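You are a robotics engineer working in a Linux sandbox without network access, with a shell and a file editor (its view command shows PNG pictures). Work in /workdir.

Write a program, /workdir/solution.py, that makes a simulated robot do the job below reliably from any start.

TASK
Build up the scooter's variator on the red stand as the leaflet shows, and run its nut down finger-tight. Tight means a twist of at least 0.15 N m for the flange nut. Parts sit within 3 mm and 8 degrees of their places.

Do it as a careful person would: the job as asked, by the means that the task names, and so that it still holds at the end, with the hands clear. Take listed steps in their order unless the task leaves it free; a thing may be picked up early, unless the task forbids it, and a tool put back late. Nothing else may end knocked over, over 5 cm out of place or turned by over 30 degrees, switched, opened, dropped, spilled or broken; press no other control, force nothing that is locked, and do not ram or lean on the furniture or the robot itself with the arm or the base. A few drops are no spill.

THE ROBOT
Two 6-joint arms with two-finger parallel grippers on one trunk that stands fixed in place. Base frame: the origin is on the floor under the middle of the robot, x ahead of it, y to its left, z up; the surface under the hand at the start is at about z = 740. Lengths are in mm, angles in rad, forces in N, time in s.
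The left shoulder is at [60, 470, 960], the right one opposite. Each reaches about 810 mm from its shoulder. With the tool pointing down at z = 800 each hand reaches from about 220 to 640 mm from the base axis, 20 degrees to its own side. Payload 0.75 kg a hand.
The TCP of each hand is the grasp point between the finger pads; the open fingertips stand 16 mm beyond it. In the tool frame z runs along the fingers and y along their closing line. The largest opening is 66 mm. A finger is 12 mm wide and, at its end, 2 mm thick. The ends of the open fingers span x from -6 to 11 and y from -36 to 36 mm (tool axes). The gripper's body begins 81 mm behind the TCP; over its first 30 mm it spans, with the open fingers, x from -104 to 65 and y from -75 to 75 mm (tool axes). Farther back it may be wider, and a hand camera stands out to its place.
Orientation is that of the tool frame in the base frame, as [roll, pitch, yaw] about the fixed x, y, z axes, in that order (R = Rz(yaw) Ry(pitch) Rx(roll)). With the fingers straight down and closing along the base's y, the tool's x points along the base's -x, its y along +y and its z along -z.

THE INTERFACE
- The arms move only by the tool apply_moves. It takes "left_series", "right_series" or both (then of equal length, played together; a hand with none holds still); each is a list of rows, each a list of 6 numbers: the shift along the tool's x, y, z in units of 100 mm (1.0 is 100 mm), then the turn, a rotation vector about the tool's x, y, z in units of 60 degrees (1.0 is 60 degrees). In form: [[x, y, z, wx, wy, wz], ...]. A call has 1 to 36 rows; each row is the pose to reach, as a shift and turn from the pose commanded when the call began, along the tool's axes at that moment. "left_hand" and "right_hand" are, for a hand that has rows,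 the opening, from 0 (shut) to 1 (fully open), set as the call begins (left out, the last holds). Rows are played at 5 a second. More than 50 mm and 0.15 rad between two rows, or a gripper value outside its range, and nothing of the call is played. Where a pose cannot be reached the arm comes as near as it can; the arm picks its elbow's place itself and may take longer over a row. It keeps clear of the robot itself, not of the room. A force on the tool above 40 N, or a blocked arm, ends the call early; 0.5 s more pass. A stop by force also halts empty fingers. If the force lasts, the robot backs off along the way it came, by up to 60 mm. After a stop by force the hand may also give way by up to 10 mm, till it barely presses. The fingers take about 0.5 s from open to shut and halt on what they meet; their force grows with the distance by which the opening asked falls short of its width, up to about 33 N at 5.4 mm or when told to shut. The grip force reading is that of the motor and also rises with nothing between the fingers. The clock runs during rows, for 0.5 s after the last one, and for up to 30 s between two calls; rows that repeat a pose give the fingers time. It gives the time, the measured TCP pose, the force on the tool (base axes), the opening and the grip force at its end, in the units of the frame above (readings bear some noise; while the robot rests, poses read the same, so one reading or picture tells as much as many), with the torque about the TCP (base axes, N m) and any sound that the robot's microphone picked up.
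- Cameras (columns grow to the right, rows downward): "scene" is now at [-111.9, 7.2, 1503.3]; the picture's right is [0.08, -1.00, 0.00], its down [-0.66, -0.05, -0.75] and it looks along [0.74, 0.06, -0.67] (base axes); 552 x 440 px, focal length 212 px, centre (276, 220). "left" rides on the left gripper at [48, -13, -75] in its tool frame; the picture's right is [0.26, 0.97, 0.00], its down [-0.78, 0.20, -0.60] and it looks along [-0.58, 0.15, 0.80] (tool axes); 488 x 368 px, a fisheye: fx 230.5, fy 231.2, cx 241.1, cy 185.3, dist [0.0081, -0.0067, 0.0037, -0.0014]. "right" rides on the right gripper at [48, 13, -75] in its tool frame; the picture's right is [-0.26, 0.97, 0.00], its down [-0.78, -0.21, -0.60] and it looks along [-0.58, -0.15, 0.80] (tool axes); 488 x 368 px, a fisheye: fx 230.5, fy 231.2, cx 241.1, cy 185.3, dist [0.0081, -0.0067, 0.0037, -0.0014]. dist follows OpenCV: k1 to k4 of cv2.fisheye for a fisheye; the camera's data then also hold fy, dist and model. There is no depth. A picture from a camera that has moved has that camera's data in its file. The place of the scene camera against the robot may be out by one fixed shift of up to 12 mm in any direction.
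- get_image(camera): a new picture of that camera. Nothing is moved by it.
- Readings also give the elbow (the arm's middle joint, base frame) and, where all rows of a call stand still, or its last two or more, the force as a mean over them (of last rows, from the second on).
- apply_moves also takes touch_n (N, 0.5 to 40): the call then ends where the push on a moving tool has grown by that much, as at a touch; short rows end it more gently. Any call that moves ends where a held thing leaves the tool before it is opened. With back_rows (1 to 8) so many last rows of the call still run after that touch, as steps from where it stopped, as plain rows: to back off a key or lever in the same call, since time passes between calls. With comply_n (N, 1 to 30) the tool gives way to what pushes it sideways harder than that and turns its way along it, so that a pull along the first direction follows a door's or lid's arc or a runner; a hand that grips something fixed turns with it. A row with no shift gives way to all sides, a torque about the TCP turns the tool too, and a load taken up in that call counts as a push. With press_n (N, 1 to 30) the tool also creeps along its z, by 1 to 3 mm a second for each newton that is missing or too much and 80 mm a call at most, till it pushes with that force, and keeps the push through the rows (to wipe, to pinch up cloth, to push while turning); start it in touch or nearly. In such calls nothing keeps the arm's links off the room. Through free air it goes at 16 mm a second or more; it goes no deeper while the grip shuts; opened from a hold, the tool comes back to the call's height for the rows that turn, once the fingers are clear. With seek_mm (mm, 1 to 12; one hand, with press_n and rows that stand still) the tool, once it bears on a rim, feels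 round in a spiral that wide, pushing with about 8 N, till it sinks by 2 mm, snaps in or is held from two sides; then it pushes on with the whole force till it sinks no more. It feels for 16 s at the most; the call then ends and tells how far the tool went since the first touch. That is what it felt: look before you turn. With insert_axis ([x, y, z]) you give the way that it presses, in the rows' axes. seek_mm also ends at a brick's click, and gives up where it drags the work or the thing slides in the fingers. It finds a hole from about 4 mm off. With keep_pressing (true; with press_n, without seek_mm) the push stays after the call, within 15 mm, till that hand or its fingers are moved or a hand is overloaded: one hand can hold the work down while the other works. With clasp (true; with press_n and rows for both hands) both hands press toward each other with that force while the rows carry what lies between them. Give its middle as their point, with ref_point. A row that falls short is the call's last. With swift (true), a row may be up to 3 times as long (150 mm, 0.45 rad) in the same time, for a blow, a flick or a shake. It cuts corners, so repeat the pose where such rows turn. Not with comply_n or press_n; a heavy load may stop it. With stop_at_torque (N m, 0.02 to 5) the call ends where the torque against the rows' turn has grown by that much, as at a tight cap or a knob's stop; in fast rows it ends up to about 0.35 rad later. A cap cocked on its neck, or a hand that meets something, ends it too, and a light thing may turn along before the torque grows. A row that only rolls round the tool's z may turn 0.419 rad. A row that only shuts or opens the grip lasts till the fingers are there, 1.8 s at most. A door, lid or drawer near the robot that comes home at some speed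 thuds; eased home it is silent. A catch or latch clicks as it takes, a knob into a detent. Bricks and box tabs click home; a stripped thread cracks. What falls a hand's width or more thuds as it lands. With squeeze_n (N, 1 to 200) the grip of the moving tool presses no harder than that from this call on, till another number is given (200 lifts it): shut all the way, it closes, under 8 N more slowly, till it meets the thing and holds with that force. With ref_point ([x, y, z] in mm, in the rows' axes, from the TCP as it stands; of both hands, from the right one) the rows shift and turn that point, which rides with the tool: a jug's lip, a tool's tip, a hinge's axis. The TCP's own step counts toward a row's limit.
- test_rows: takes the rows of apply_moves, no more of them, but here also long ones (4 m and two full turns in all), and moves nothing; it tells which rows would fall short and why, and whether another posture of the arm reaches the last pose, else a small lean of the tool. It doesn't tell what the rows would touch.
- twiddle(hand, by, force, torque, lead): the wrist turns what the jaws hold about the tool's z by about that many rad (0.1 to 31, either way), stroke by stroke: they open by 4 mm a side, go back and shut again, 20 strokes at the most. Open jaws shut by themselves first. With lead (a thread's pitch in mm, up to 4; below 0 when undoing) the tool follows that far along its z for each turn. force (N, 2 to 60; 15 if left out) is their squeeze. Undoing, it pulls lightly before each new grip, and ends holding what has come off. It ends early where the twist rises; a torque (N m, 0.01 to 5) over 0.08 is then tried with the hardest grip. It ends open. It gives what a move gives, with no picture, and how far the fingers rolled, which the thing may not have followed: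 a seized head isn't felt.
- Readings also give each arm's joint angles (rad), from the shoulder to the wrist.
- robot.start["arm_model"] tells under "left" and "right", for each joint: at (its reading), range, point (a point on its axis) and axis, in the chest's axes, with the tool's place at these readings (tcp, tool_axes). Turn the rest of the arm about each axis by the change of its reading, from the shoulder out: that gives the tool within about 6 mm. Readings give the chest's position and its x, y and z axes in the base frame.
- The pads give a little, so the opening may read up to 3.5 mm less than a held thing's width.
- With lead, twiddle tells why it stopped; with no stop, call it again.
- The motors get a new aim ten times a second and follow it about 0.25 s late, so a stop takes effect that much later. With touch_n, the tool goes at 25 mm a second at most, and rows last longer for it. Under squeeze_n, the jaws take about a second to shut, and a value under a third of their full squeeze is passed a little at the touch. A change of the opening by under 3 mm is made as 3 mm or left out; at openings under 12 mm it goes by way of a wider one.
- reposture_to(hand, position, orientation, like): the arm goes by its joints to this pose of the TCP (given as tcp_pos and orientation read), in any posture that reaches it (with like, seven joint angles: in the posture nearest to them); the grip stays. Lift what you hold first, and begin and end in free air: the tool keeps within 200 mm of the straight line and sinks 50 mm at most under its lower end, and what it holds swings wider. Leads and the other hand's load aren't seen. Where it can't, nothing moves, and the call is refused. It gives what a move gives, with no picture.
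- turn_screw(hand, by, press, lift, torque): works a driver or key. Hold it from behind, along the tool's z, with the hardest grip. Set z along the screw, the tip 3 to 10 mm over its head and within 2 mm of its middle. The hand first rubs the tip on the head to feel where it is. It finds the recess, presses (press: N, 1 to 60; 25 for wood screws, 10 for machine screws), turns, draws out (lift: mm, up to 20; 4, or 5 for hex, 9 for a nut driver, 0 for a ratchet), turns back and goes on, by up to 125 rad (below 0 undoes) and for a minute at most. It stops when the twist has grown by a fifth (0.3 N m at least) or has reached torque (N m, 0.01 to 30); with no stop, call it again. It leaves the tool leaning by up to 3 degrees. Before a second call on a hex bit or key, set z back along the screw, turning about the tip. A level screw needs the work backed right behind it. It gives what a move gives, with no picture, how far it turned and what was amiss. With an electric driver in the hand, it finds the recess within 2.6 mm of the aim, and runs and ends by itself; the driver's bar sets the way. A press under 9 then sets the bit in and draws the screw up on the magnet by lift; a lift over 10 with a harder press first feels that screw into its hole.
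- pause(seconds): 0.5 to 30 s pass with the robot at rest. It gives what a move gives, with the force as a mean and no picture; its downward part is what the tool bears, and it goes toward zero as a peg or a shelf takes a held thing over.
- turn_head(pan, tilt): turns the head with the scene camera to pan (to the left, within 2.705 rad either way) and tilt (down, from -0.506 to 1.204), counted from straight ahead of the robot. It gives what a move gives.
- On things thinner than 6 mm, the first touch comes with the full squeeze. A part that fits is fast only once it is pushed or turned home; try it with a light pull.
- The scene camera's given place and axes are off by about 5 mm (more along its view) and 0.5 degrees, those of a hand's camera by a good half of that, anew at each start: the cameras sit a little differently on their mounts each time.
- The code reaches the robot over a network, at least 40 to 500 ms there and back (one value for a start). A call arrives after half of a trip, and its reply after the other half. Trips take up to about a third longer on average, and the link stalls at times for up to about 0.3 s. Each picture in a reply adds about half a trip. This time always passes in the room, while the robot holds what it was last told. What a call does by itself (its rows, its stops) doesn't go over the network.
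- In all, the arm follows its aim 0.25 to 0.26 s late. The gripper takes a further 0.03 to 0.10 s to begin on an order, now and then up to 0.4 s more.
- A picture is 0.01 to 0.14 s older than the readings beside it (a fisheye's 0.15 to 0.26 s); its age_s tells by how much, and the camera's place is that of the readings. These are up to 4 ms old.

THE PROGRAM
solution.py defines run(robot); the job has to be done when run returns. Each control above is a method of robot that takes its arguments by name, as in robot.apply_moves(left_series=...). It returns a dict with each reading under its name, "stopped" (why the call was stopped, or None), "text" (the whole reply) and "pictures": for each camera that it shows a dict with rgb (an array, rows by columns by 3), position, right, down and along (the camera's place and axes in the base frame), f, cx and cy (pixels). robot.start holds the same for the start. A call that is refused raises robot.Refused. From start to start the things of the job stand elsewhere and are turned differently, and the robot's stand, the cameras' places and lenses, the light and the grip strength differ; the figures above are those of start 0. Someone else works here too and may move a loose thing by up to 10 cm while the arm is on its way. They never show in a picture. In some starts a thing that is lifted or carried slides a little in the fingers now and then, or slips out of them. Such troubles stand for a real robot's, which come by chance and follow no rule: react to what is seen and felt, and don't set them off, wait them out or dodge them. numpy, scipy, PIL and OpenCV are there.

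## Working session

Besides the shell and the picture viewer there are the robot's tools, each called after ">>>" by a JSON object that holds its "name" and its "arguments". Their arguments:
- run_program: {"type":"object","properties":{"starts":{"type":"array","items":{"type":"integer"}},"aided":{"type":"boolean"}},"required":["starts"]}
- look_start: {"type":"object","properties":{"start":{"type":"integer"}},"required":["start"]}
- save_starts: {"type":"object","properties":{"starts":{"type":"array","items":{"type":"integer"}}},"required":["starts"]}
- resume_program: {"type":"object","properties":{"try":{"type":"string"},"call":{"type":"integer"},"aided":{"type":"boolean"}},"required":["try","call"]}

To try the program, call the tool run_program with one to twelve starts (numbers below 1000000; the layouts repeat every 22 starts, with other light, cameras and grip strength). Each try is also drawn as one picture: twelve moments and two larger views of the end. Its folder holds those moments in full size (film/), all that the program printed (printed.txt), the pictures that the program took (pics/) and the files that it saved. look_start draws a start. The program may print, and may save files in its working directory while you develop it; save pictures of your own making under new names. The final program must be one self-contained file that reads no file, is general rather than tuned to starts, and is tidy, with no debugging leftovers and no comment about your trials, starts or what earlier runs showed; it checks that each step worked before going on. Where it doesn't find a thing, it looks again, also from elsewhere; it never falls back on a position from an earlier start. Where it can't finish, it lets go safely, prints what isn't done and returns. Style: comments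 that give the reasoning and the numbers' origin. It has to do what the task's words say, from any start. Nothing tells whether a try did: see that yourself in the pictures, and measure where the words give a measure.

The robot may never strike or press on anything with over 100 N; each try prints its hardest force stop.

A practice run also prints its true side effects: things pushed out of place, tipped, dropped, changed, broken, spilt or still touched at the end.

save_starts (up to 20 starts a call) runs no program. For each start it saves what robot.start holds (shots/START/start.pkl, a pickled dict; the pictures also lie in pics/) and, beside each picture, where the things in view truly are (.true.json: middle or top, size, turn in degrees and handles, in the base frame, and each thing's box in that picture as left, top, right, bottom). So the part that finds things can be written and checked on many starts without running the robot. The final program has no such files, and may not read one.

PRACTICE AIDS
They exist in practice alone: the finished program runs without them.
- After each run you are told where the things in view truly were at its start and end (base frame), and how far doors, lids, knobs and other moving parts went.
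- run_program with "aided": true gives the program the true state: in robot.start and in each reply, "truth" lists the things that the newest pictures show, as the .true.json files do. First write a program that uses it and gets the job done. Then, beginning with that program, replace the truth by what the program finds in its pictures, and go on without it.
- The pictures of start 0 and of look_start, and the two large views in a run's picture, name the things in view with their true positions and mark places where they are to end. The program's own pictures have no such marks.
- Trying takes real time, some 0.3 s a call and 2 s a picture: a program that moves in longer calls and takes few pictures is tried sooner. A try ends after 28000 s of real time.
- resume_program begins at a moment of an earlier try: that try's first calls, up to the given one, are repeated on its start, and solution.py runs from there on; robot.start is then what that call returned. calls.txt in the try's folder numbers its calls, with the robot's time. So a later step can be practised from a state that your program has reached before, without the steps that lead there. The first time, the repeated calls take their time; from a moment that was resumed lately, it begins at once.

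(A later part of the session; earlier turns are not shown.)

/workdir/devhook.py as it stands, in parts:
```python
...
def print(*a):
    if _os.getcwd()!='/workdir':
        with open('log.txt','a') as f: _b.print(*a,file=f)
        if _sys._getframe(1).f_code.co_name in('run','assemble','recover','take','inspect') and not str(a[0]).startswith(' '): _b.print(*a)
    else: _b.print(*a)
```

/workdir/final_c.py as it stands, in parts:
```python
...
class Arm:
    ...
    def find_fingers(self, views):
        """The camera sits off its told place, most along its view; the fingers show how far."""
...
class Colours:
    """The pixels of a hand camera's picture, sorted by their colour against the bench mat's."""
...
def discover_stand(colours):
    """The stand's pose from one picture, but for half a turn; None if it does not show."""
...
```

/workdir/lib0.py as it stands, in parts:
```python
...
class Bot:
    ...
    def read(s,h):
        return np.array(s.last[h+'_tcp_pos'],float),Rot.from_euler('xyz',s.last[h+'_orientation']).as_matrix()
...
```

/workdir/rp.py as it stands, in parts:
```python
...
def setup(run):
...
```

>>> {"name": "run_program", "arguments": {"starts": [337,339,341,342,344,345,346,348,351,352,353,354]}}

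```text
start 337: the program ran to its end; ended at 1307 s after 590 calls; force stops 0; side effects: none; picture: runs/058_start337/film.png
truly, at the start (base frame, mm): variator pulley middle [470.0, -85.0, 781.0], turned 172.0 degrees; steel boss middle [492.0, 138.0, 768.0], turned 54.0 degrees; ramp plate middle [540.0, -252.0, 763.0], turned 179.0 degrees; roller weight middle [597.0, 263.0, 759.0], turned 31.0 degrees; roller weight middle [637.0, -206.0, 759.0], turned -39.0 degrees; roller weight middle [674.0, 211.0, 750.0], turned -51.0 degrees; roller weight middle [542.0, -347.0, 759.0], turned 37.0 degrees; roller weight middle [558.0, 64.0, 759.0], turned 49.0 degrees; roller weight middle [498.0, -347.0, 759.0], turned 71.0 degrees; slide piece middle [433.0, 32.0, 746.0], turned -76.0 degrees; slide piece middle [491.0, 60.0, 758.0], turned 130.0 degrees; slide piece middle [650.0, 104.0, 758.0], turned -36.0 degrees; flange nut middle [445.0, -359.0, 755.0], turned -27.0 degrees; parts board middle [539.0, -295.0, 748.0], turned -88.0 degrees; parts board middle [540.0, 165.0, 748.0], turned -90.0 degrees
truly, at the end (base frame, mm): variator pulley middle [459.0, -79.0, 781.0], turned 175.0 degrees; ramp plate middle [459.0, -79.0, 799.0], turned -66.0 degrees; slide piece middle [409.0, -74.0, 797.0], turned 174.0 degrees; slide piece middle [487.0, -39.0, 797.0], turned 54.0 degrees; slide piece middle [479.0, -124.0, 797.0], turned -66.0 degrees; flange nut middle [459.0, -79.0, 812.0], turned -21.0 degrees; duster middle [509.0, 407.0, 759.0], its own corners [[434.0, 466.0, 769.0], [487.0, 412.0, 741.0], [467.0, 349.0, 741.0], [581.0, 481.0, 741.0]], 28% lying open; parts board middle [539.0, -295.0, 748.0], turned -88.0 degrees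; parts board middle [540.0, 165.0, 748.0], turned -90.0 degrees
stopped in row 11 (right hand): the torque grew by the amount asked
stopped in row 8 (right hand): the torque grew by the amount asked
the variator is built and its nut is tight
the stand is back in its place

start 339: the program ran to its end; ended at 1349 s after 594 calls; force stops 0; side effects: none; picture: runs/058_start339/film.png
truly, at the start (base frame, mm): variator pulley middle [534.0, 74.0, 781.0], turned 3.0 degrees; steel boss middle [655.0, 277.0, 768.0], turned -151.0 degrees; ramp plate middle [510.0, -100.0, 763.0], turned -90.0 degrees; roller weight middle [588.0, 332.0, 759.0], turned -160.0 degrees; roller weight middle [419.0, -93.0, 747.0], turned 109.0 degrees; roller weight middle [415.0, 288.0, 747.0], turned -125.0 degrees; roller weight middle [636.0, -231.0, 759.0], turned -141.0 degrees; roller weight middle [630.0, 415.0, 759.0], turned -37.0 degrees; roller weight middle [435.0, -187.0, 759.0], turned -160.0 degrees; slide piece middle [445.0, 357.0, 758.0], turned -144.0 degrees; slide piece middle [421.0, 198.0, 750.0], turned -170.0 degrees; slide piece middle [551.0, 297.0, 758.0], turned 13.0 degrees; flange nut middle [536.0, -197.0, 755.0], turned -166.0 degrees; parts board middle [540.0, -135.0, 748.0], turned -90.0 degrees; parts board middle [545.0, 308.0, 748.0], turned -90.0 degrees
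truly, at the end (base frame, mm): variator pulley middle [520.0, 71.0, 781.0], turned 6.0 degrees; ramp plate middle [520.0, 71.0, 799.0], turned -115.0 degrees; slide piece middle [568.0, 76.0, 797.0], turned 5.0 degrees; slide piece middle [491.0, 110.0, 797.0], turned 125.0 degrees; slide piece middle [499.0, 26.0, 797.0], turned -114.0 degrees; flange nut middle [520.0, 71.0, 812.0], turned 159.0 degrees; duster middle [509.0, 557.0, 759.0], its own corners [[434.0, 615.0, 769.0], [487.0, 562.0, 741.0], [467.0, 499.0, 741.0], [581.0, 630.0, 741.0]], 28% lying open; parts board middle [545.0, 308.0, 748.0], turned -90.0 degrees; parts board middle [543.0, -134.0, 748.0], turned -91.0 degrees
stopped in row 4 (right hand): the torque grew by the amount asked
stopped in row 21 (right hand): the torque grew by the amount asked
stopped in row 7 (right hand): the torque grew by the amount asked
the variator is built and its nut is tight
the stand is back in its place

start 341: the program ran to its end; ended at 1428 s after 601 calls; force stops 1, the hardest at 40 N; side effects: none; picture: runs/058_start341/film.png
truly, at the start (base frame, mm): variator pulley middle [560.0, -17.0, 781.0], turned -112.0 degrees; steel boss middle [511.0, 164.0, 768.0], turned 63.0 degrees; ramp plate middle [492.0, -211.0, 763.0], turned -4.0 degrees; roller weight middle [604.0, 226.0, 759.0], turned 87.0 degrees; roller weight middle [581.0, -247.0, 759.0], turned -32.0 degrees; roller weight middle [660.0, 304.0, 747.0], turned -114.0 degrees; roller weight middle [623.0, -332.0, 759.0], turned 33.0 degrees; roller weight middle [452.0, 55.0, 750.0], turned 20.0 degrees; roller weight middle [679.0, -146.0, 750.0], turned 97.0 degrees; slide piece middle [465.0,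 162.0, 758.0], turned 54.0 degrees; slide piece middle [510.0, 344.0, 746.0], turned -17.0 degrees; slide piece middle [572.0, 218.0, 758.0], turned 12.0 degrees; flange nut middle [627.0, -268.0, 755.0], turned 128.0 degrees; parts board middle [531.0, -237.0, 748.0], turned -95.0 degrees; parts board middle [543.0, 218.0, 748.0], turned -82.0 degrees
truly, at the end (base frame, mm): variator pulley middle [548.0, -20.0, 781.0], turned -115.0 degrees; ramp plate middle [548.0, -20.0, 799.0], turned 5.0 degrees; slide piece middle [519.0, 20.0, 797.0], turned 125.0 degrees; slide piece middle [597.0, -17.0, 797.0], turned 5.0 degrees; slide piece middle [527.0, -65.0, 797.0], turned -115.0 degrees; flange nut middle [548.0, -20.0, 812.0], turned 168.0 degrees; duster middle [509.0, 457.0, 759.0], its own corners [[434.0, 515.0, 769.0], [487.0, 462.0, 741.0], [467.0, 399.0, 741.0], [581.0, 530.0, 741.0]], 28% lying open; parts board middle [531.0, -237.0, 748.0], turned -95.0 degrees; parts board middle [543.0, 218.0, 748.0], turned -82.0 degrees
stopped in row 9 (right hand): the torque grew by the amount asked
stopped in row 8 (right hand): the torque grew by the amount asked
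the variator is built and its nut is tight
stopped in row 12 (left hand): the force on the tool passed its limit at 40 N (the readings are from after the stop)
the stand is back in its place

start 342: the program ran to its end; ended at 1555 s after 710 calls; force stops 0; side effects: none; picture: runs/058_start342/film.png
truly, at the start (base frame, mm): variator pulley middle [564.0, -68.0, 781.0], turned -23.0 degrees; steel boss middle [530.0, 152.0, 768.0], turned -51.0 degrees; ramp plate middle [534.0, -248.0, 763.0], turned -176.0 degrees; roller weight middle [540.0, 232.0, 759.0], turned -14.0 degrees; roller weight middle [536.0, -388.0, 759.0], turned 95.0 degrees; roller weight middle [574.0, 78.0, 759.0], turned -38.0 degrees; roller weight middle [659.0, -430.0, 747.0], turned 36.0 degrees; roller weight middle [610.0, 300.0, 747.0], turned 21.0 degrees; roller weight middle [443.0, -268.0, 759.0], turned 143.0 degrees; slide piece middle [435.0, 27.0, 746.0], turned 175.0 degrees; slide piece middle [660.0, 212.0, 750.0], turned 63.0 degrees; slide piece middle [471.0, 203.0, 758.0], turned -78.0 degrees; flange nut middle [638.0, -189.0, 755.0], turned 8.0 degrees; parts board middle [540.0, -285.0, 748.0], turned -90.0 degrees; parts board middle [532.0, 167.0, 748.0], turned -91.0 degrees
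truly, at the end (base frame, mm): variator pulley middle [549.0, -63.0, 781.0], turned -38.0 degrees; ramp plate middle [550.0, -63.0, 799.0], turned -158.0 degrees; slide piece middle [556.0, -14.0, 797.0], turned 82.0 degrees; slide piece middle [588.0, -93.0, 797.0], turned -38.0 degrees; slide piece middle [502.0, -82.0, 797.0], turned -158.0 degrees; flange nut middle [549.0, -63.0, 812.0], turned -113.0 degrees; duster middle [509.0, 407.0, 759.0], its own corners [[434.0, 465.0, 769.0], [487.0, 412.0, 741.0], [467.0, 349.0, 741.0], [581.0, 480.0, 741.0]], 28% lying open; parts board middle [540.0, -285.0, 748.0], turned -90.0 degrees; parts board middle [531.0, 169.0, 748.0], turned -92.0 degrees
the stand is no longer where it was
stopped in row 6 (left hand): the held thing left the tool
stopped in row 9 (right hand): the torque grew by the amount asked
stopped in row 4 (right hand): the torque grew by the amount asked
the variator is built and its nut is tight
the stand is back in its place

start 344: the program ran to its end; ended at 1322 s after 590 calls; force stops 0; side effects: none; picture: runs/058_start344/film.png
truly, at the start (base frame, mm): variator pulley middle [563.0, 30.0, 781.0], turned 120.0 degrees; steel boss middle [636.0, 199.0, 768.0], turned 30.0 degrees; ramp plate middle [511.0, -156.0, 763.0], turned -92.0 degrees; roller weight middle [649.0, 392.0, 747.0], turned -10.0 degrees; roller weight middle [625.0, -156.0, 759.0], turned 52.0 degrees; roller weight middle [473.0, 327.0, 759.0], turned 76.0 degrees; roller weight middle [431.0, -248.0, 759.0], turned 171.0 degrees; roller weight middle [665.0, 156.0, 750.0], turned -93.0 degrees; roller weight middle [505.0, -327.0, 750.0], turned 53.0 degrees; slide piece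 middle [533.0, 229.0, 758.0], turned 70.0 degrees; slide piece middle [571.0, 331.0, 758.0], turned 3.0 degrees; slide piece middle [507.0, 339.0, 758.0], turned 28.0 degrees; flange nut middle [549.0, -283.0, 755.0], turned -6.0 degrees; parts board middle [540.0, 265.0, 748.0], turned -90.0 degrees; parts board middle [540.0, -192.0, 748.0], turned -92.0 degrees
truly, at the end (base frame, mm): variator pulley middle [551.0, 28.0, 781.0], turned 117.0 degrees; ramp plate middle [550.0, 27.0, 799.0], turned -124.0 degrees; slide piece middle [528.0, 71.0, 797.0], turned 116.0 degrees; slide piece middle [599.0, 25.0, 797.0], turned -4.0 degrees; slide piece middle [523.0, -14.0, 797.0], turned -123.0 degrees; flange nut middle [551.0, 28.0, 812.0], turned 43.0 degrees; duster middle [509.0, 507.0, 759.0], its own corners [[434.0, 565.0, 769.0], [487.0, 512.0, 741.0], [467.0, 449.0, 741.0], [581.0, 580.0, 741.0]], 28% lying open; parts board middle [540.0, 265.0, 748.0], turned -90.0 degrees; parts board middle [540.0, -192.0, 748.0], turned -92.0 degrees
stopped in row 5 (left hand): the held thing left the tool
a roller does not sit well
stopped in row 9 (right hand): the torque grew by the amount asked
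stopped in row 5 (right hand): the torque grew by the amount asked
the variator is built and its nut is tight
the stand is back in its place

start 345: the program ran to its end; ended at 1324 s after 583 calls; force stops 0; side effects: none; picture: runs/058_start345/film.png
truly, at the start (base frame, mm): variator pulley middle [534.0, -13.0, 781.0], turned -85.0 degrees; steel boss middle [496.0, 214.0, 768.0], turned 165.0 degrees; ramp plate middle [450.0, -232.0, 759.0], turned 159.0 degrees; roller weight middle [448.0, 192.0, 759.0], turned -162.0 degrees; roller weight middle [644.0, -147.0, 759.0], turned 18.0 degrees; roller weight middle [562.0, -231.0, 759.0], turned -22.0 degrees; roller weight middle [642.0, -286.0, 759.0], turned -33.0 degrees; slide piece middle [475.0, 353.0, 749.0], turned -148.0 degrees; slide piece middle [539.0, 271.0, 758.0], turned -18.0 degrees; flange nut middle [501.0, -117.0, 752.0], turned -22.0 degrees; parts board middle [540.0, -235.0, 748.0], turned -90.0 degrees
truly, at the end (base frame, mm): variator pulley middle [523.0, -13.0, 781.0], turned -76.0 degrees; ramp plate middle [524.0, -13.0, 799.0], turned 163.0 degrees; slide piece middle [559.0, 21.0, 797.0], turned 43.0 degrees; slide piece middle [474.0, 2.0, 797.0], turned 163.0 degrees; slide piece middle [534.0, -61.0, 797.0], turned -77.0 degrees; flange nut middle [523.0, -13.0, 812.0], turned 88.0 degrees; duster middle [509.0, 457.0, 759.0], its own corners [[434.0, 515.0, 769.0], [487.0, 462.0, 741.0], [467.0, 399.0, 741.0], [581.0, 530.0, 741.0]], 28% lying open; parts board middle [540.0, -235.0, 748.0], turned -90.0 degrees; parts board middle [540.0, 215.0, 748.0], turned -90.0 degrees
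stopped in row 11 (right hand): the torque grew by the amount asked
stopped in row 6 (right hand): the torque grew by the amount asked
the variator is built and its nut is tight
the stand is back in its place

start 346: the program ran to its end; ended at 1257 s after 554 calls; force stops 1, the hardest at 40 N; side effects: none; picture: runs/058_start346/film.png
truly, at the start (base frame, mm): variator pulley middle [505.0, -2.0, 781.0], turned 166.0 degrees; steel boss middle [636.0, 283.0, 768.0], turned -47.0 degrees; ramp plate middle [426.0, -202.0, 755.0], turned 117.0 degrees; roller weight middle [584.0, 157.0, 759.0], turned 59.0 degrees; roller weight middle [639.0, -342.0, 759.0], turned -174.0 degrees; roller weight middle [546.0, -339.0, 759.0], turned 175.0 degrees; roller weight middle [485.0, 163.0, 759.0], turned -96.0 degrees; roller weight middle [647.0, -294.0, 759.0], turned 109.0 degrees; slide piece middle [552.0, 218.0, 758.0], turned 136.0 degrees; slide piece middle [436.0, 107.0, 758.0], turned 148.0 degrees; slide piece middle [512.0, 222.0, 758.0], turned -14.0 degrees; flange nut middle [538.0, -262.0, 755.0], turned -27.0 degrees; parts board middle [540.0, 215.0, 748.0], turned -90.0 degrees; parts board middle [540.0, -235.0, 748.0], turned -90.0 degrees
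truly, at the end (base frame, mm): variator pulley middle [493.0, 6.0, 781.0], turned 156.0 degrees; ramp plate middle [493.0, 6.0, 799.0], turned 155.0 degrees; slide piece middle [497.0, -42.0, 797.0], turned -85.0 degrees; slide piece middle [447.0, 27.0, 797.0], turned 155.0 degrees; slide piece middle [533.0, 35.0, 797.0], turned 35.0 degrees; flange nut middle [493.0, 6.0, 812.0], turned -41.0 degrees; duster middle [509.0, 457.0, 759.0], its own corners [[434.0, 515.0, 769.0], [487.0, 462.0, 741.0], [467.0, 399.0, 741.0], [581.0, 530.0, 741.0]], 28% lying open; parts board middle [540.0, -235.0, 748.0], turned -90.0 degrees; parts board middle [540.0, 215.0, 748.0], turned -90.0 degrees
stopped in row 6 (left hand): the held thing left the tool
stopped in row 17 (right hand): the torque grew by the amount asked
stopped in row 4 (right hand): the torque grew by the amount asked
the variator is built and its nut is tight
stopped in row 6 (left hand): the force on the tool passed its limit at 40 N (the readings are from after the stop)
the stand is back in its place

start 348: the program ran to its end; ended at 1468 s after 631 calls; force stops 0; side effects: none; picture: runs/058_start348/film.png
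truly, at the start (base frame, mm): variator pulley middle [591.0, 33.0, 781.0], turned -124.0 degrees; steel boss middle [398.0, 225.0, 751.0], turned 88.0 degrees; ramp plate middle [510.0, -150.0, 763.0], turned -90.0 degrees; roller weight middle [460.0, 220.0, 759.0], turned -89.0 degrees; roller weight middle [494.0, -269.0, 759.0], turned 128.0 degrees; roller weight middle [543.0, 232.0, 759.0], turned -77.0 degrees; roller weight middle [531.0, -286.0, 759.0], turned 176.0 degrees; roller weight middle [448.0, 296.0, 759.0], turned 25.0 degrees; roller weight middle [444.0, -287.0, 759.0], turned -100.0 degrees; slide piece middle [446.0, 121.0, 749.0], turned 30.0 degrees; slide piece middle [536.0, 324.0, 758.0], turned 72.0 degrees; slide piece middle [475.0, 343.0, 758.0], turned 80.0 degrees; flange nut middle [422.0, -187.0, 752.0], turned 95.0 degrees; parts board middle [540.0, -185.0, 748.0], turned -90.0 degrees; parts board middle [540.0, 265.0, 748.0], turned -90.0 degrees
truly, at the end (base frame, mm): variator pulley middle [577.0, 29.0, 781.0], turned -124.0 degrees; ramp plate middle [577.0, 29.0, 799.0], turned -124.0 degrees; slide piece middle [555.0, 73.0, 797.0], turned 116.0 degrees; slide piece middle [549.0, -11.0, 797.0], turned -124.0 degrees; slide piece middle [626.0, 25.0, 797.0], turned -4.0 degrees; flange nut middle [577.0, 29.0, 812.0], turned -19.0 degrees; duster middle [509.0, 507.0, 759.0], its own corners [[434.0, 565.0, 769.0], [487.0, 512.0, 741.0], [467.0, 449.0, 741.0], [581.0, 580.0, 741.0]], 28% lying open; parts board middle [540.0, 265.0, 748.0], turned -90.0 degrees; parts board middle [540.0, -185.0, 748.0], turned -90.0 degrees
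stopped in row 6 (left hand): the held thing left the tool
stopped in row 10 (right hand): the torque grew by the amount asked
stopped in row 4 (right hand): the torque grew by the amount asked
the variator is built and its nut is tight
the stand is back in its place

start 351: the program ran to its end; ended at 1432 s after 596 calls; force stops 0; side effects: none; picture: runs/058_start351/film.png
truly, at the start (base frame, mm): variator pulley middle [476.0, 44.0, 781.0], turned -179.0 degrees; steel boss middle [513.0, 193.0, 768.0], turned -61.0 degrees; ramp plate middle [484.0, -281.0, 755.0], turned -119.0 degrees; roller weight middle [445.0, 310.0, 759.0], turned -163.0 degrees; roller weight middle [547.0, -97.0, 759.0], turned 124.0 degrees; roller weight middle [482.0, 375.0, 759.0], turned -117.0 degrees; roller weight middle [597.0, -286.0, 759.0], turned -139.0 degrees; roller weight middle [564.0, 186.0, 759.0], turned -63.0 degrees; roller weight middle [459.0, -47.0, 747.0], turned -151.0 degrees; slide piece middle [484.0, 277.0, 758.0], turned 177.0 degrees; slide piece middle [621.0, 138.0, 750.0], turned 9.0 degrees; slide piece middle [528.0, 252.0, 758.0], turned 130.0 degrees; flange nut middle [639.0, -255.0, 755.0], turned -84.0 degrees; parts board middle [540.0, -185.0, 748.0], turned -90.0 degrees; parts board middle [548.0, 278.0, 748.0], turned -92.0 degrees
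truly, at the end (base frame, mm): variator pulley middle [461.0, 30.0, 781.0], turned 179.0 degrees; ramp plate middle [461.0, 30.0, 799.0], turned -62.0 degrees; slide piece middle [486.0, 72.0, 797.0], turned 58.0 degrees; slide piece middle [484.0, -13.0, 797.0], turned -62.0 degrees; slide piece middle [411.0, 31.0, 797.0], turned 178.0 degrees; flange nut middle [461.0, 30.0, 812.0], turned -76.0 degrees; duster middle [509.0, 507.0, 759.0], its own corners [[434.0, 565.0, 769.0], [487.0, 512.0, 741.0], [467.0, 449.0, 741.0], [581.0, 580.0, 741.0]], 28% lying open; parts board middle [548.0, 278.0, 748.0], turned -92.0 degrees; parts board middle [540.0, -185.0, 748.0], turned -90.0 degrees
stopped in row 10 (right hand): the torque grew by the amount asked
stopped in row 6 (right hand): the torque grew by the amount asked
the variator is built and its nut is tight
the stand is back in its place

start 352: the program ran to its end; ended at 1095 s after 477 calls; force stops 0; side effects: none; picture: runs/058_start352/film.png
truly, at the start (base frame, mm): variator pulley middle [459.0, 47.0, 781.0], turned 33.0 degrees; steel boss middle [611.0, 372.0, 768.0], turned 84.0 degrees; ramp plate middle [465.0, -132.0, 761.0], turned 72.0 degrees; roller weight middle [667.0, 304.0, 750.0], turned -38.0 degrees; roller weight middle [647.0, -162.0, 759.0], turned -118.0 degrees; roller weight middle [572.0, 357.0, 759.0], turned 140.0 degrees; roller weight middle [485.0, -241.0, 759.0], turned 159.0 degrees; roller weight middle [547.0, 168.0, 759.0], turned -88.0 degrees; roller weight middle [563.0, -128.0, 759.0], turned 19.0 degrees; slide piece middle [439.0, 194.0, 758.0], turned 127.0 degrees; slide piece middle [546.0, 206.0, 758.0], turned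 -161.0 degrees; slide piece middle [481.0, 294.0, 758.0], turned 1.0 degrees; flange nut middle [412.0, -284.0, 746.0], turned 170.0 degrees; parts board middle [540.0, -185.0, 748.0], turned -90.0 degrees; parts board middle [540.0, 265.0, 748.0], turned -90.0 degrees
truly, at the end (base frame, mm): variator pulley middle [447.0, 46.0, 781.0], turned 35.0 degrees; ramp plate middle [447.0, 46.0, 799.0], turned 155.0 degrees; slide piece middle [450.0, -3.0, 797.0], turned -85.0 degrees; slide piece middle [487.0, 75.0, 797.0], turned 35.0 degrees; flange nut middle [447.0, 46.0, 812.0], turned 142.0 degrees; duster middle [509.0, 507.0, 759.0], its own corners [[434.0, 565.0, 769.0], [487.0, 512.0, 741.0], [467.0, 449.0, 741.0], [581.0, 580.0, 741.0]], 28% lying open; parts board middle [540.0, 265.0, 748.0], turned -90.0 degrees; parts board middle [540.0, -185.0, 748.0], turned -90.0 degrees
stopped in row 14 (right hand): the torque grew by the amount asked
stopped in row 5 (right hand): the torque grew by the amount asked
the variator is built and its nut is tight
the stand is back in its place

start 353: the program ran to its end; ended at 1352 s after 603 calls; force stops 0; side effects: none; picture: runs/058_start353/film.png
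truly, at the start (base frame, mm): variator pulley middle [532.0, 47.0, 781.0], turned -90.0 degrees; steel boss middle [578.0, 135.0, 751.0], turned 4.0 degrees; ramp plate middle [495.0, -105.0, 763.0], turned 79.0 degrees; roller weight middle [509.0, 236.0, 759.0], turned -96.0 degrees; roller weight middle [503.0, -209.0, 759.0], turned 24.0 degrees; roller weight middle [568.0, 310.0, 759.0], turned -170.0 degrees; roller weight middle [660.0, -250.0, 750.0], turned 85.0 degrees; roller weight middle [417.0, 356.0, 747.0], turned -37.0 degrees; roller weight middle [611.0, -88.0, 759.0], turned 103.0 degrees; slide piece middle [521.0, 324.0, 758.0], turned 120.0 degrees; slide piece middle [567.0, 227.0, 758.0], turned -44.0 degrees; flange nut middle [589.0, -271.0, 755.0], turned 166.0 degrees; parts board middle [525.0, -170.0, 748.0], turned -95.0 degrees; parts board middle [540.0, 265.0, 748.0], turned -90.0 degrees
truly, at the end (base frame, mm): variator pulley middle [522.0, 43.0, 781.0], turned -88.0 degrees; ramp plate middle [522.0, 43.0, 799.0], turned 151.0 degrees; slide piece middle [478.0, 66.0, 797.0], turned 151.0 degrees; slide piece middle [523.0, -6.0, 797.0], turned -88.0 degrees; slide piece middle [563.0, 69.0, 797.0], turned 31.0 degrees; flange nut middle [522.0, 43.0, 812.0], turned -101.0 degrees; duster middle [509.0, 507.0, 759.0], its own corners [[434.0, 565.0, 769.0], [487.0, 512.0, 741.0], [467.0, 449.0, 741.0], [581.0, 580.0, 741.0]], 28% lying open; parts board middle [540.0, 265.0, 748.0], turned -90.0 degrees; parts board middle [525.0, -170.0, 748.0], turned -95.0 degrees
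stopped in row 12 (right hand): the held thing left the tool
stopped in row 10 (right hand): the torque grew by the amount asked
stopped in row 16 (right hand): the torque grew by the amount asked
the variator is built and its nut is tight
the stand is back in its place

start 354: the program ran to its end; ended at 1387 s after 624 calls; force stops 0; side effects: none; picture: runs/058_start354/film.png
truly, at the start (base frame, mm): variator pulley middle [502.0, -59.0, 781.0], turned 19.0 degrees; steel boss middle [554.0, 81.0, 768.0], turned -152.0 degrees; ramp plate middle [548.0, -307.0, 761.0], turned -79.0 degrees; roller weight middle [416.0, 250.0, 747.0], turned 97.0 degrees; roller weight middle [514.0, -216.0, 759.0], turned 171.0 degrees; roller weight middle [496.0, 96.0, 759.0], turned 107.0 degrees; roller weight middle [390.0, -212.0, 747.0], turned 69.0 degrees; roller weight middle [667.0, 148.0, 747.0], turned -90.0 degrees; roller weight middle [668.0, -333.0, 747.0], turned 45.0 degrees; slide piece middle [500.0, 246.0, 758.0], turned -5.0 degrees; slide piece middle [445.0, 150.0, 758.0], turned -57.0 degrees; slide piece middle [563.0, 174.0, 758.0], turned 16.0 degrees; flange nut middle [659.0, -229.0, 752.0], turned 143.0 degrees; parts board middle [540.0, -285.0, 748.0], turned -90.0 degrees; parts board middle [540.0, 165.0, 748.0], turned -90.0 degrees; leaflet middle [794.0, -159.0, 873.0], turned -91.0 degrees
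truly, at the end (base frame, mm): variator pulley middle [490.0, -57.0, 781.0], turned 21.0 degrees; ramp plate middle [490.0, -57.0, 799.0], turned 21.0 degrees; slide piece middle [482.0, -105.0, 797.0], turned -99.0 degrees; slide piece middle [536.0, -39.0, 797.0], turned 21.0 degrees; slide piece middle [450.0, -26.0, 797.0], turned 141.0 degrees; flange nut middle [490.0, -57.0, 812.0], turned 67.0 degrees; duster middle [509.0, 407.0, 759.0], its own corners [[434.0, 466.0, 769.0], [487.0, 412.0, 741.0], [467.0, 349.0, 741.0], [581.0, 481.0, 741.0]], 28% lying open; parts board middle [540.0, -285.0, 748.0], turned -90.0 degrees; parts board middle [540.0, 165.0, 748.0], turned -90.0 degrees
stopped in row 6 (left hand): the held thing left the tool
stopped in row 7 (right hand): the held thing left the tool
stopped in row 6 (left hand): the held thing left the tool
stopped in row 7 (right hand): the torque grew by the amount asked
stopped in row 5 (right hand): the torque grew by the amount asked
the variator is built and its nut is tight
the stand is back in its place
```

```bash
cd /workdir && cp solution.py final_d.py && cmp solution.py runs/058_start354/solution.py && python3 proof.py 058
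```

```text
(no output)
```

View /tmp/m.png

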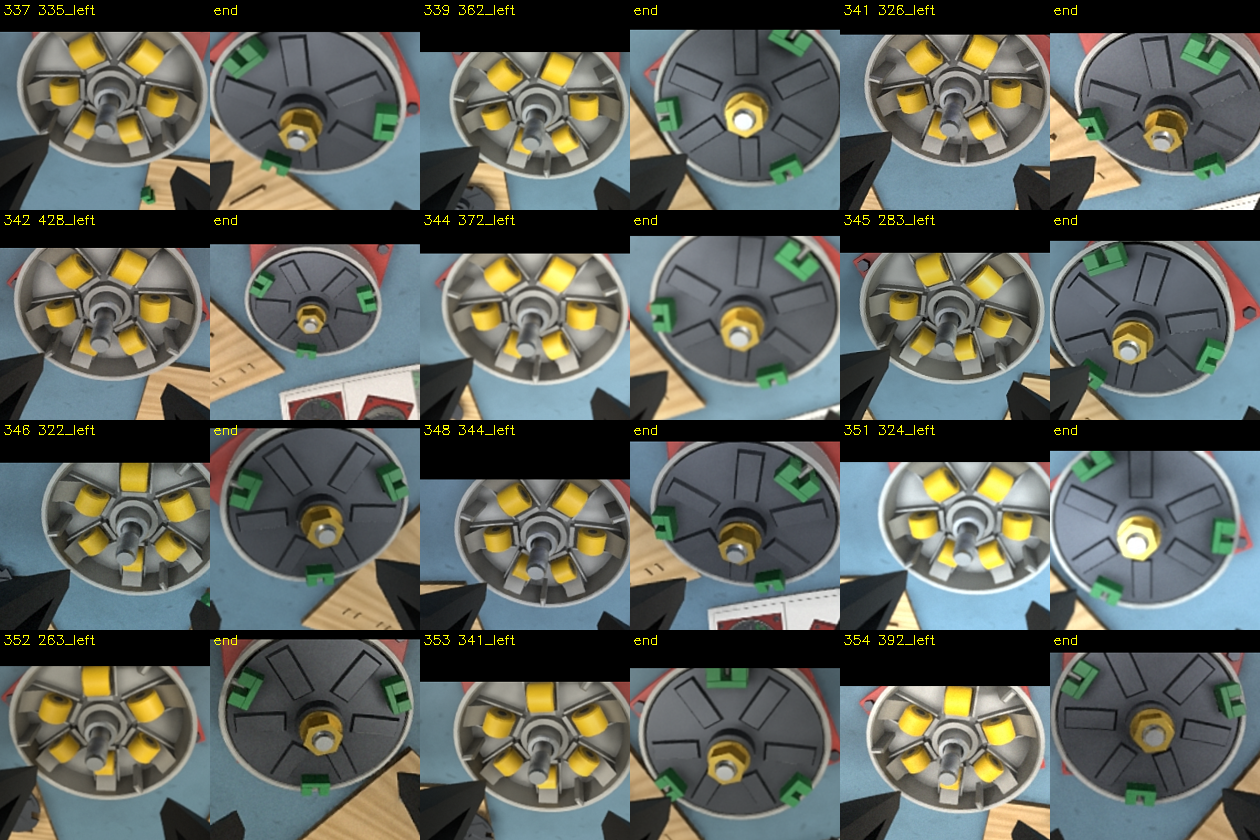

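```bash
cd /workdir && cat > t73.py <<'E'
exec(open('/workdir/rp.py').read())
run=sys.argv[1]
w,view,nums=setup(run)
views=[view(n) for n in nums[:12]]
for arm in w.arms: arm.find_fingers([v for v in views if v.arm is arm])
for n in nums[int(sys.argv[2]):int(sys.argv[3])]:
    v=view(n); f=discover_stand(Colours(v))
    print(n,v.arm.hand,*(('%.2f'%f.agree,f.count,P6(f.T)) if f and f.agree>0.6 else ()))
E
(python3 t73.py 058_start337 9 34 > /tmp/a.txt &  python3 t73.py 058_start342 9 80 > /tmp/b.txt; wait); cat /tmp/a.txt; echo; cat /tmp/b.txt | awk 'NF>2{print;next}{printf "%s%s ",$1,substr($2,1,1)}'
```

```text
left fingers [ 1.84 -0.1  -0.54  0.11  0.17  0.14] [0.98, 1.0, 0.99, 1.0, 0.98, 1.0]
right fingers [-2.25 -3.5   8.51 -0.01  0.32  0.16] [1.0, 1.0, 0.99, 0.99, 0.99, 0.99]
30 right
33 right 0.87 899 [470.8 -83.1 739.3 | z 0.01 -0.01 1.00 yaw 171.1]
35 right 0.85 594 [471.2 -86.2 737.4 | z 0.00 -0.00 1.00 yaw 170.9]
40 left
42 left
45 left 0.83 811 [465.3 -92.1 748.4 | z 0.05 0.07 1.00 yaw 173.1]
50 right
52 right 0.85 783 [471.1 -83.6 739.4 | z 0.01 -0.01 1.00 yaw 171.0]
55 right
59 left
62 left 0.76 556 [471.6 -86.9 749.9 | z 0.04 0.07 1.00 yaw 174.3]
64 left
72 left
75 left
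85 right 0.82 818 [470.4 -83.6 738.9 | z 0.01 -0.00 1.00 yaw 171.1]
100 right
104 left
116 left
118 left 0.74 168 [332.2 -3.0 741.9 | z 0.11 0.03 0.99 yaw 176.7]
120 left
123 left
128 left
130 left
141 left
143 left

left fingers [-1.63 -1.29  1.13  0.27  0.19  0.1 ] [1.0, 1.0, 0.99, 0.99, 0.99, 1.0]
right fingers [ 2.08 -1.08 -0.99  0.32  0.48 -0.05] [1.0, 1.0, 0.99, 0.96, 0.99, 0.95]
30r 33 right 0.76 951 [562.5 -79.3 732.3 | z 0.03 0.02 1.00 yaw 154.2]
35r 40l 42l 44l 48r 51r 53r 58 left 0.82 757 [568.1 -73.0 752.5 | z 0.01 0.07 1.00 yaw 98.3]
61 left 0.77 802 [563.7 -69.2 743.6 | z 0.03 0.05 1.00 yaw 158.5]
63l 69l 72l 80r 102r 106l 120l 122l 125l 127l 134l 136l 140l 144 right 0.82 825 [279.8 69.4 737.3 | z 0.02 0.03 1.00 yaw 121.1]
148l 156l 158l 162r 164 right 0.84 844 [278.5 64.2 738.7 | z 0.02 0.04 1.00 yaw 61.4]
167l 170l 172l 174 left 0.90 370 [276.7 57.8 751.8 | z 0.01 0.07 1.00 yaw 125.0]
176 left 0.87 884 [273.0 61.0 748.0 | z 0.03 0.06 1.00 yaw 125.7]
179r 182r 184r 186r 188r 190 right 0.84 722 [286.3 70.0 732.5 | z 0.03 0.02 1.00 yaw 121.1]
194r 206r 209l 211l 213l 219l 221 left 0.67 832 [326.3 5.4 743.0 | z 0.04 0.05 1.00 yaw 127.5]
232l 234l 237r 239r 249r 251r 258 right 0.80 821 [341.2 5.9 737.7 | z 0.01 0.02 1.00 yaw 123.1]
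260r 263l 265l 270l 273l 281 left 0.81 910 [336.6 6.3 748.7 | z 0.02 0.05 1.00 yaw 129.0]
283l 285r 288r 290r 298r 301r 310 right 0.79 643 [341.3 7.1 738.0 | z 0.01 0.02 1.00 yaw 63.1]
312 right 0.78 872 [330.6 8.4 737.2 | z 0.04 0.03 1.00 yaw 124.5]
316l 318l 
```

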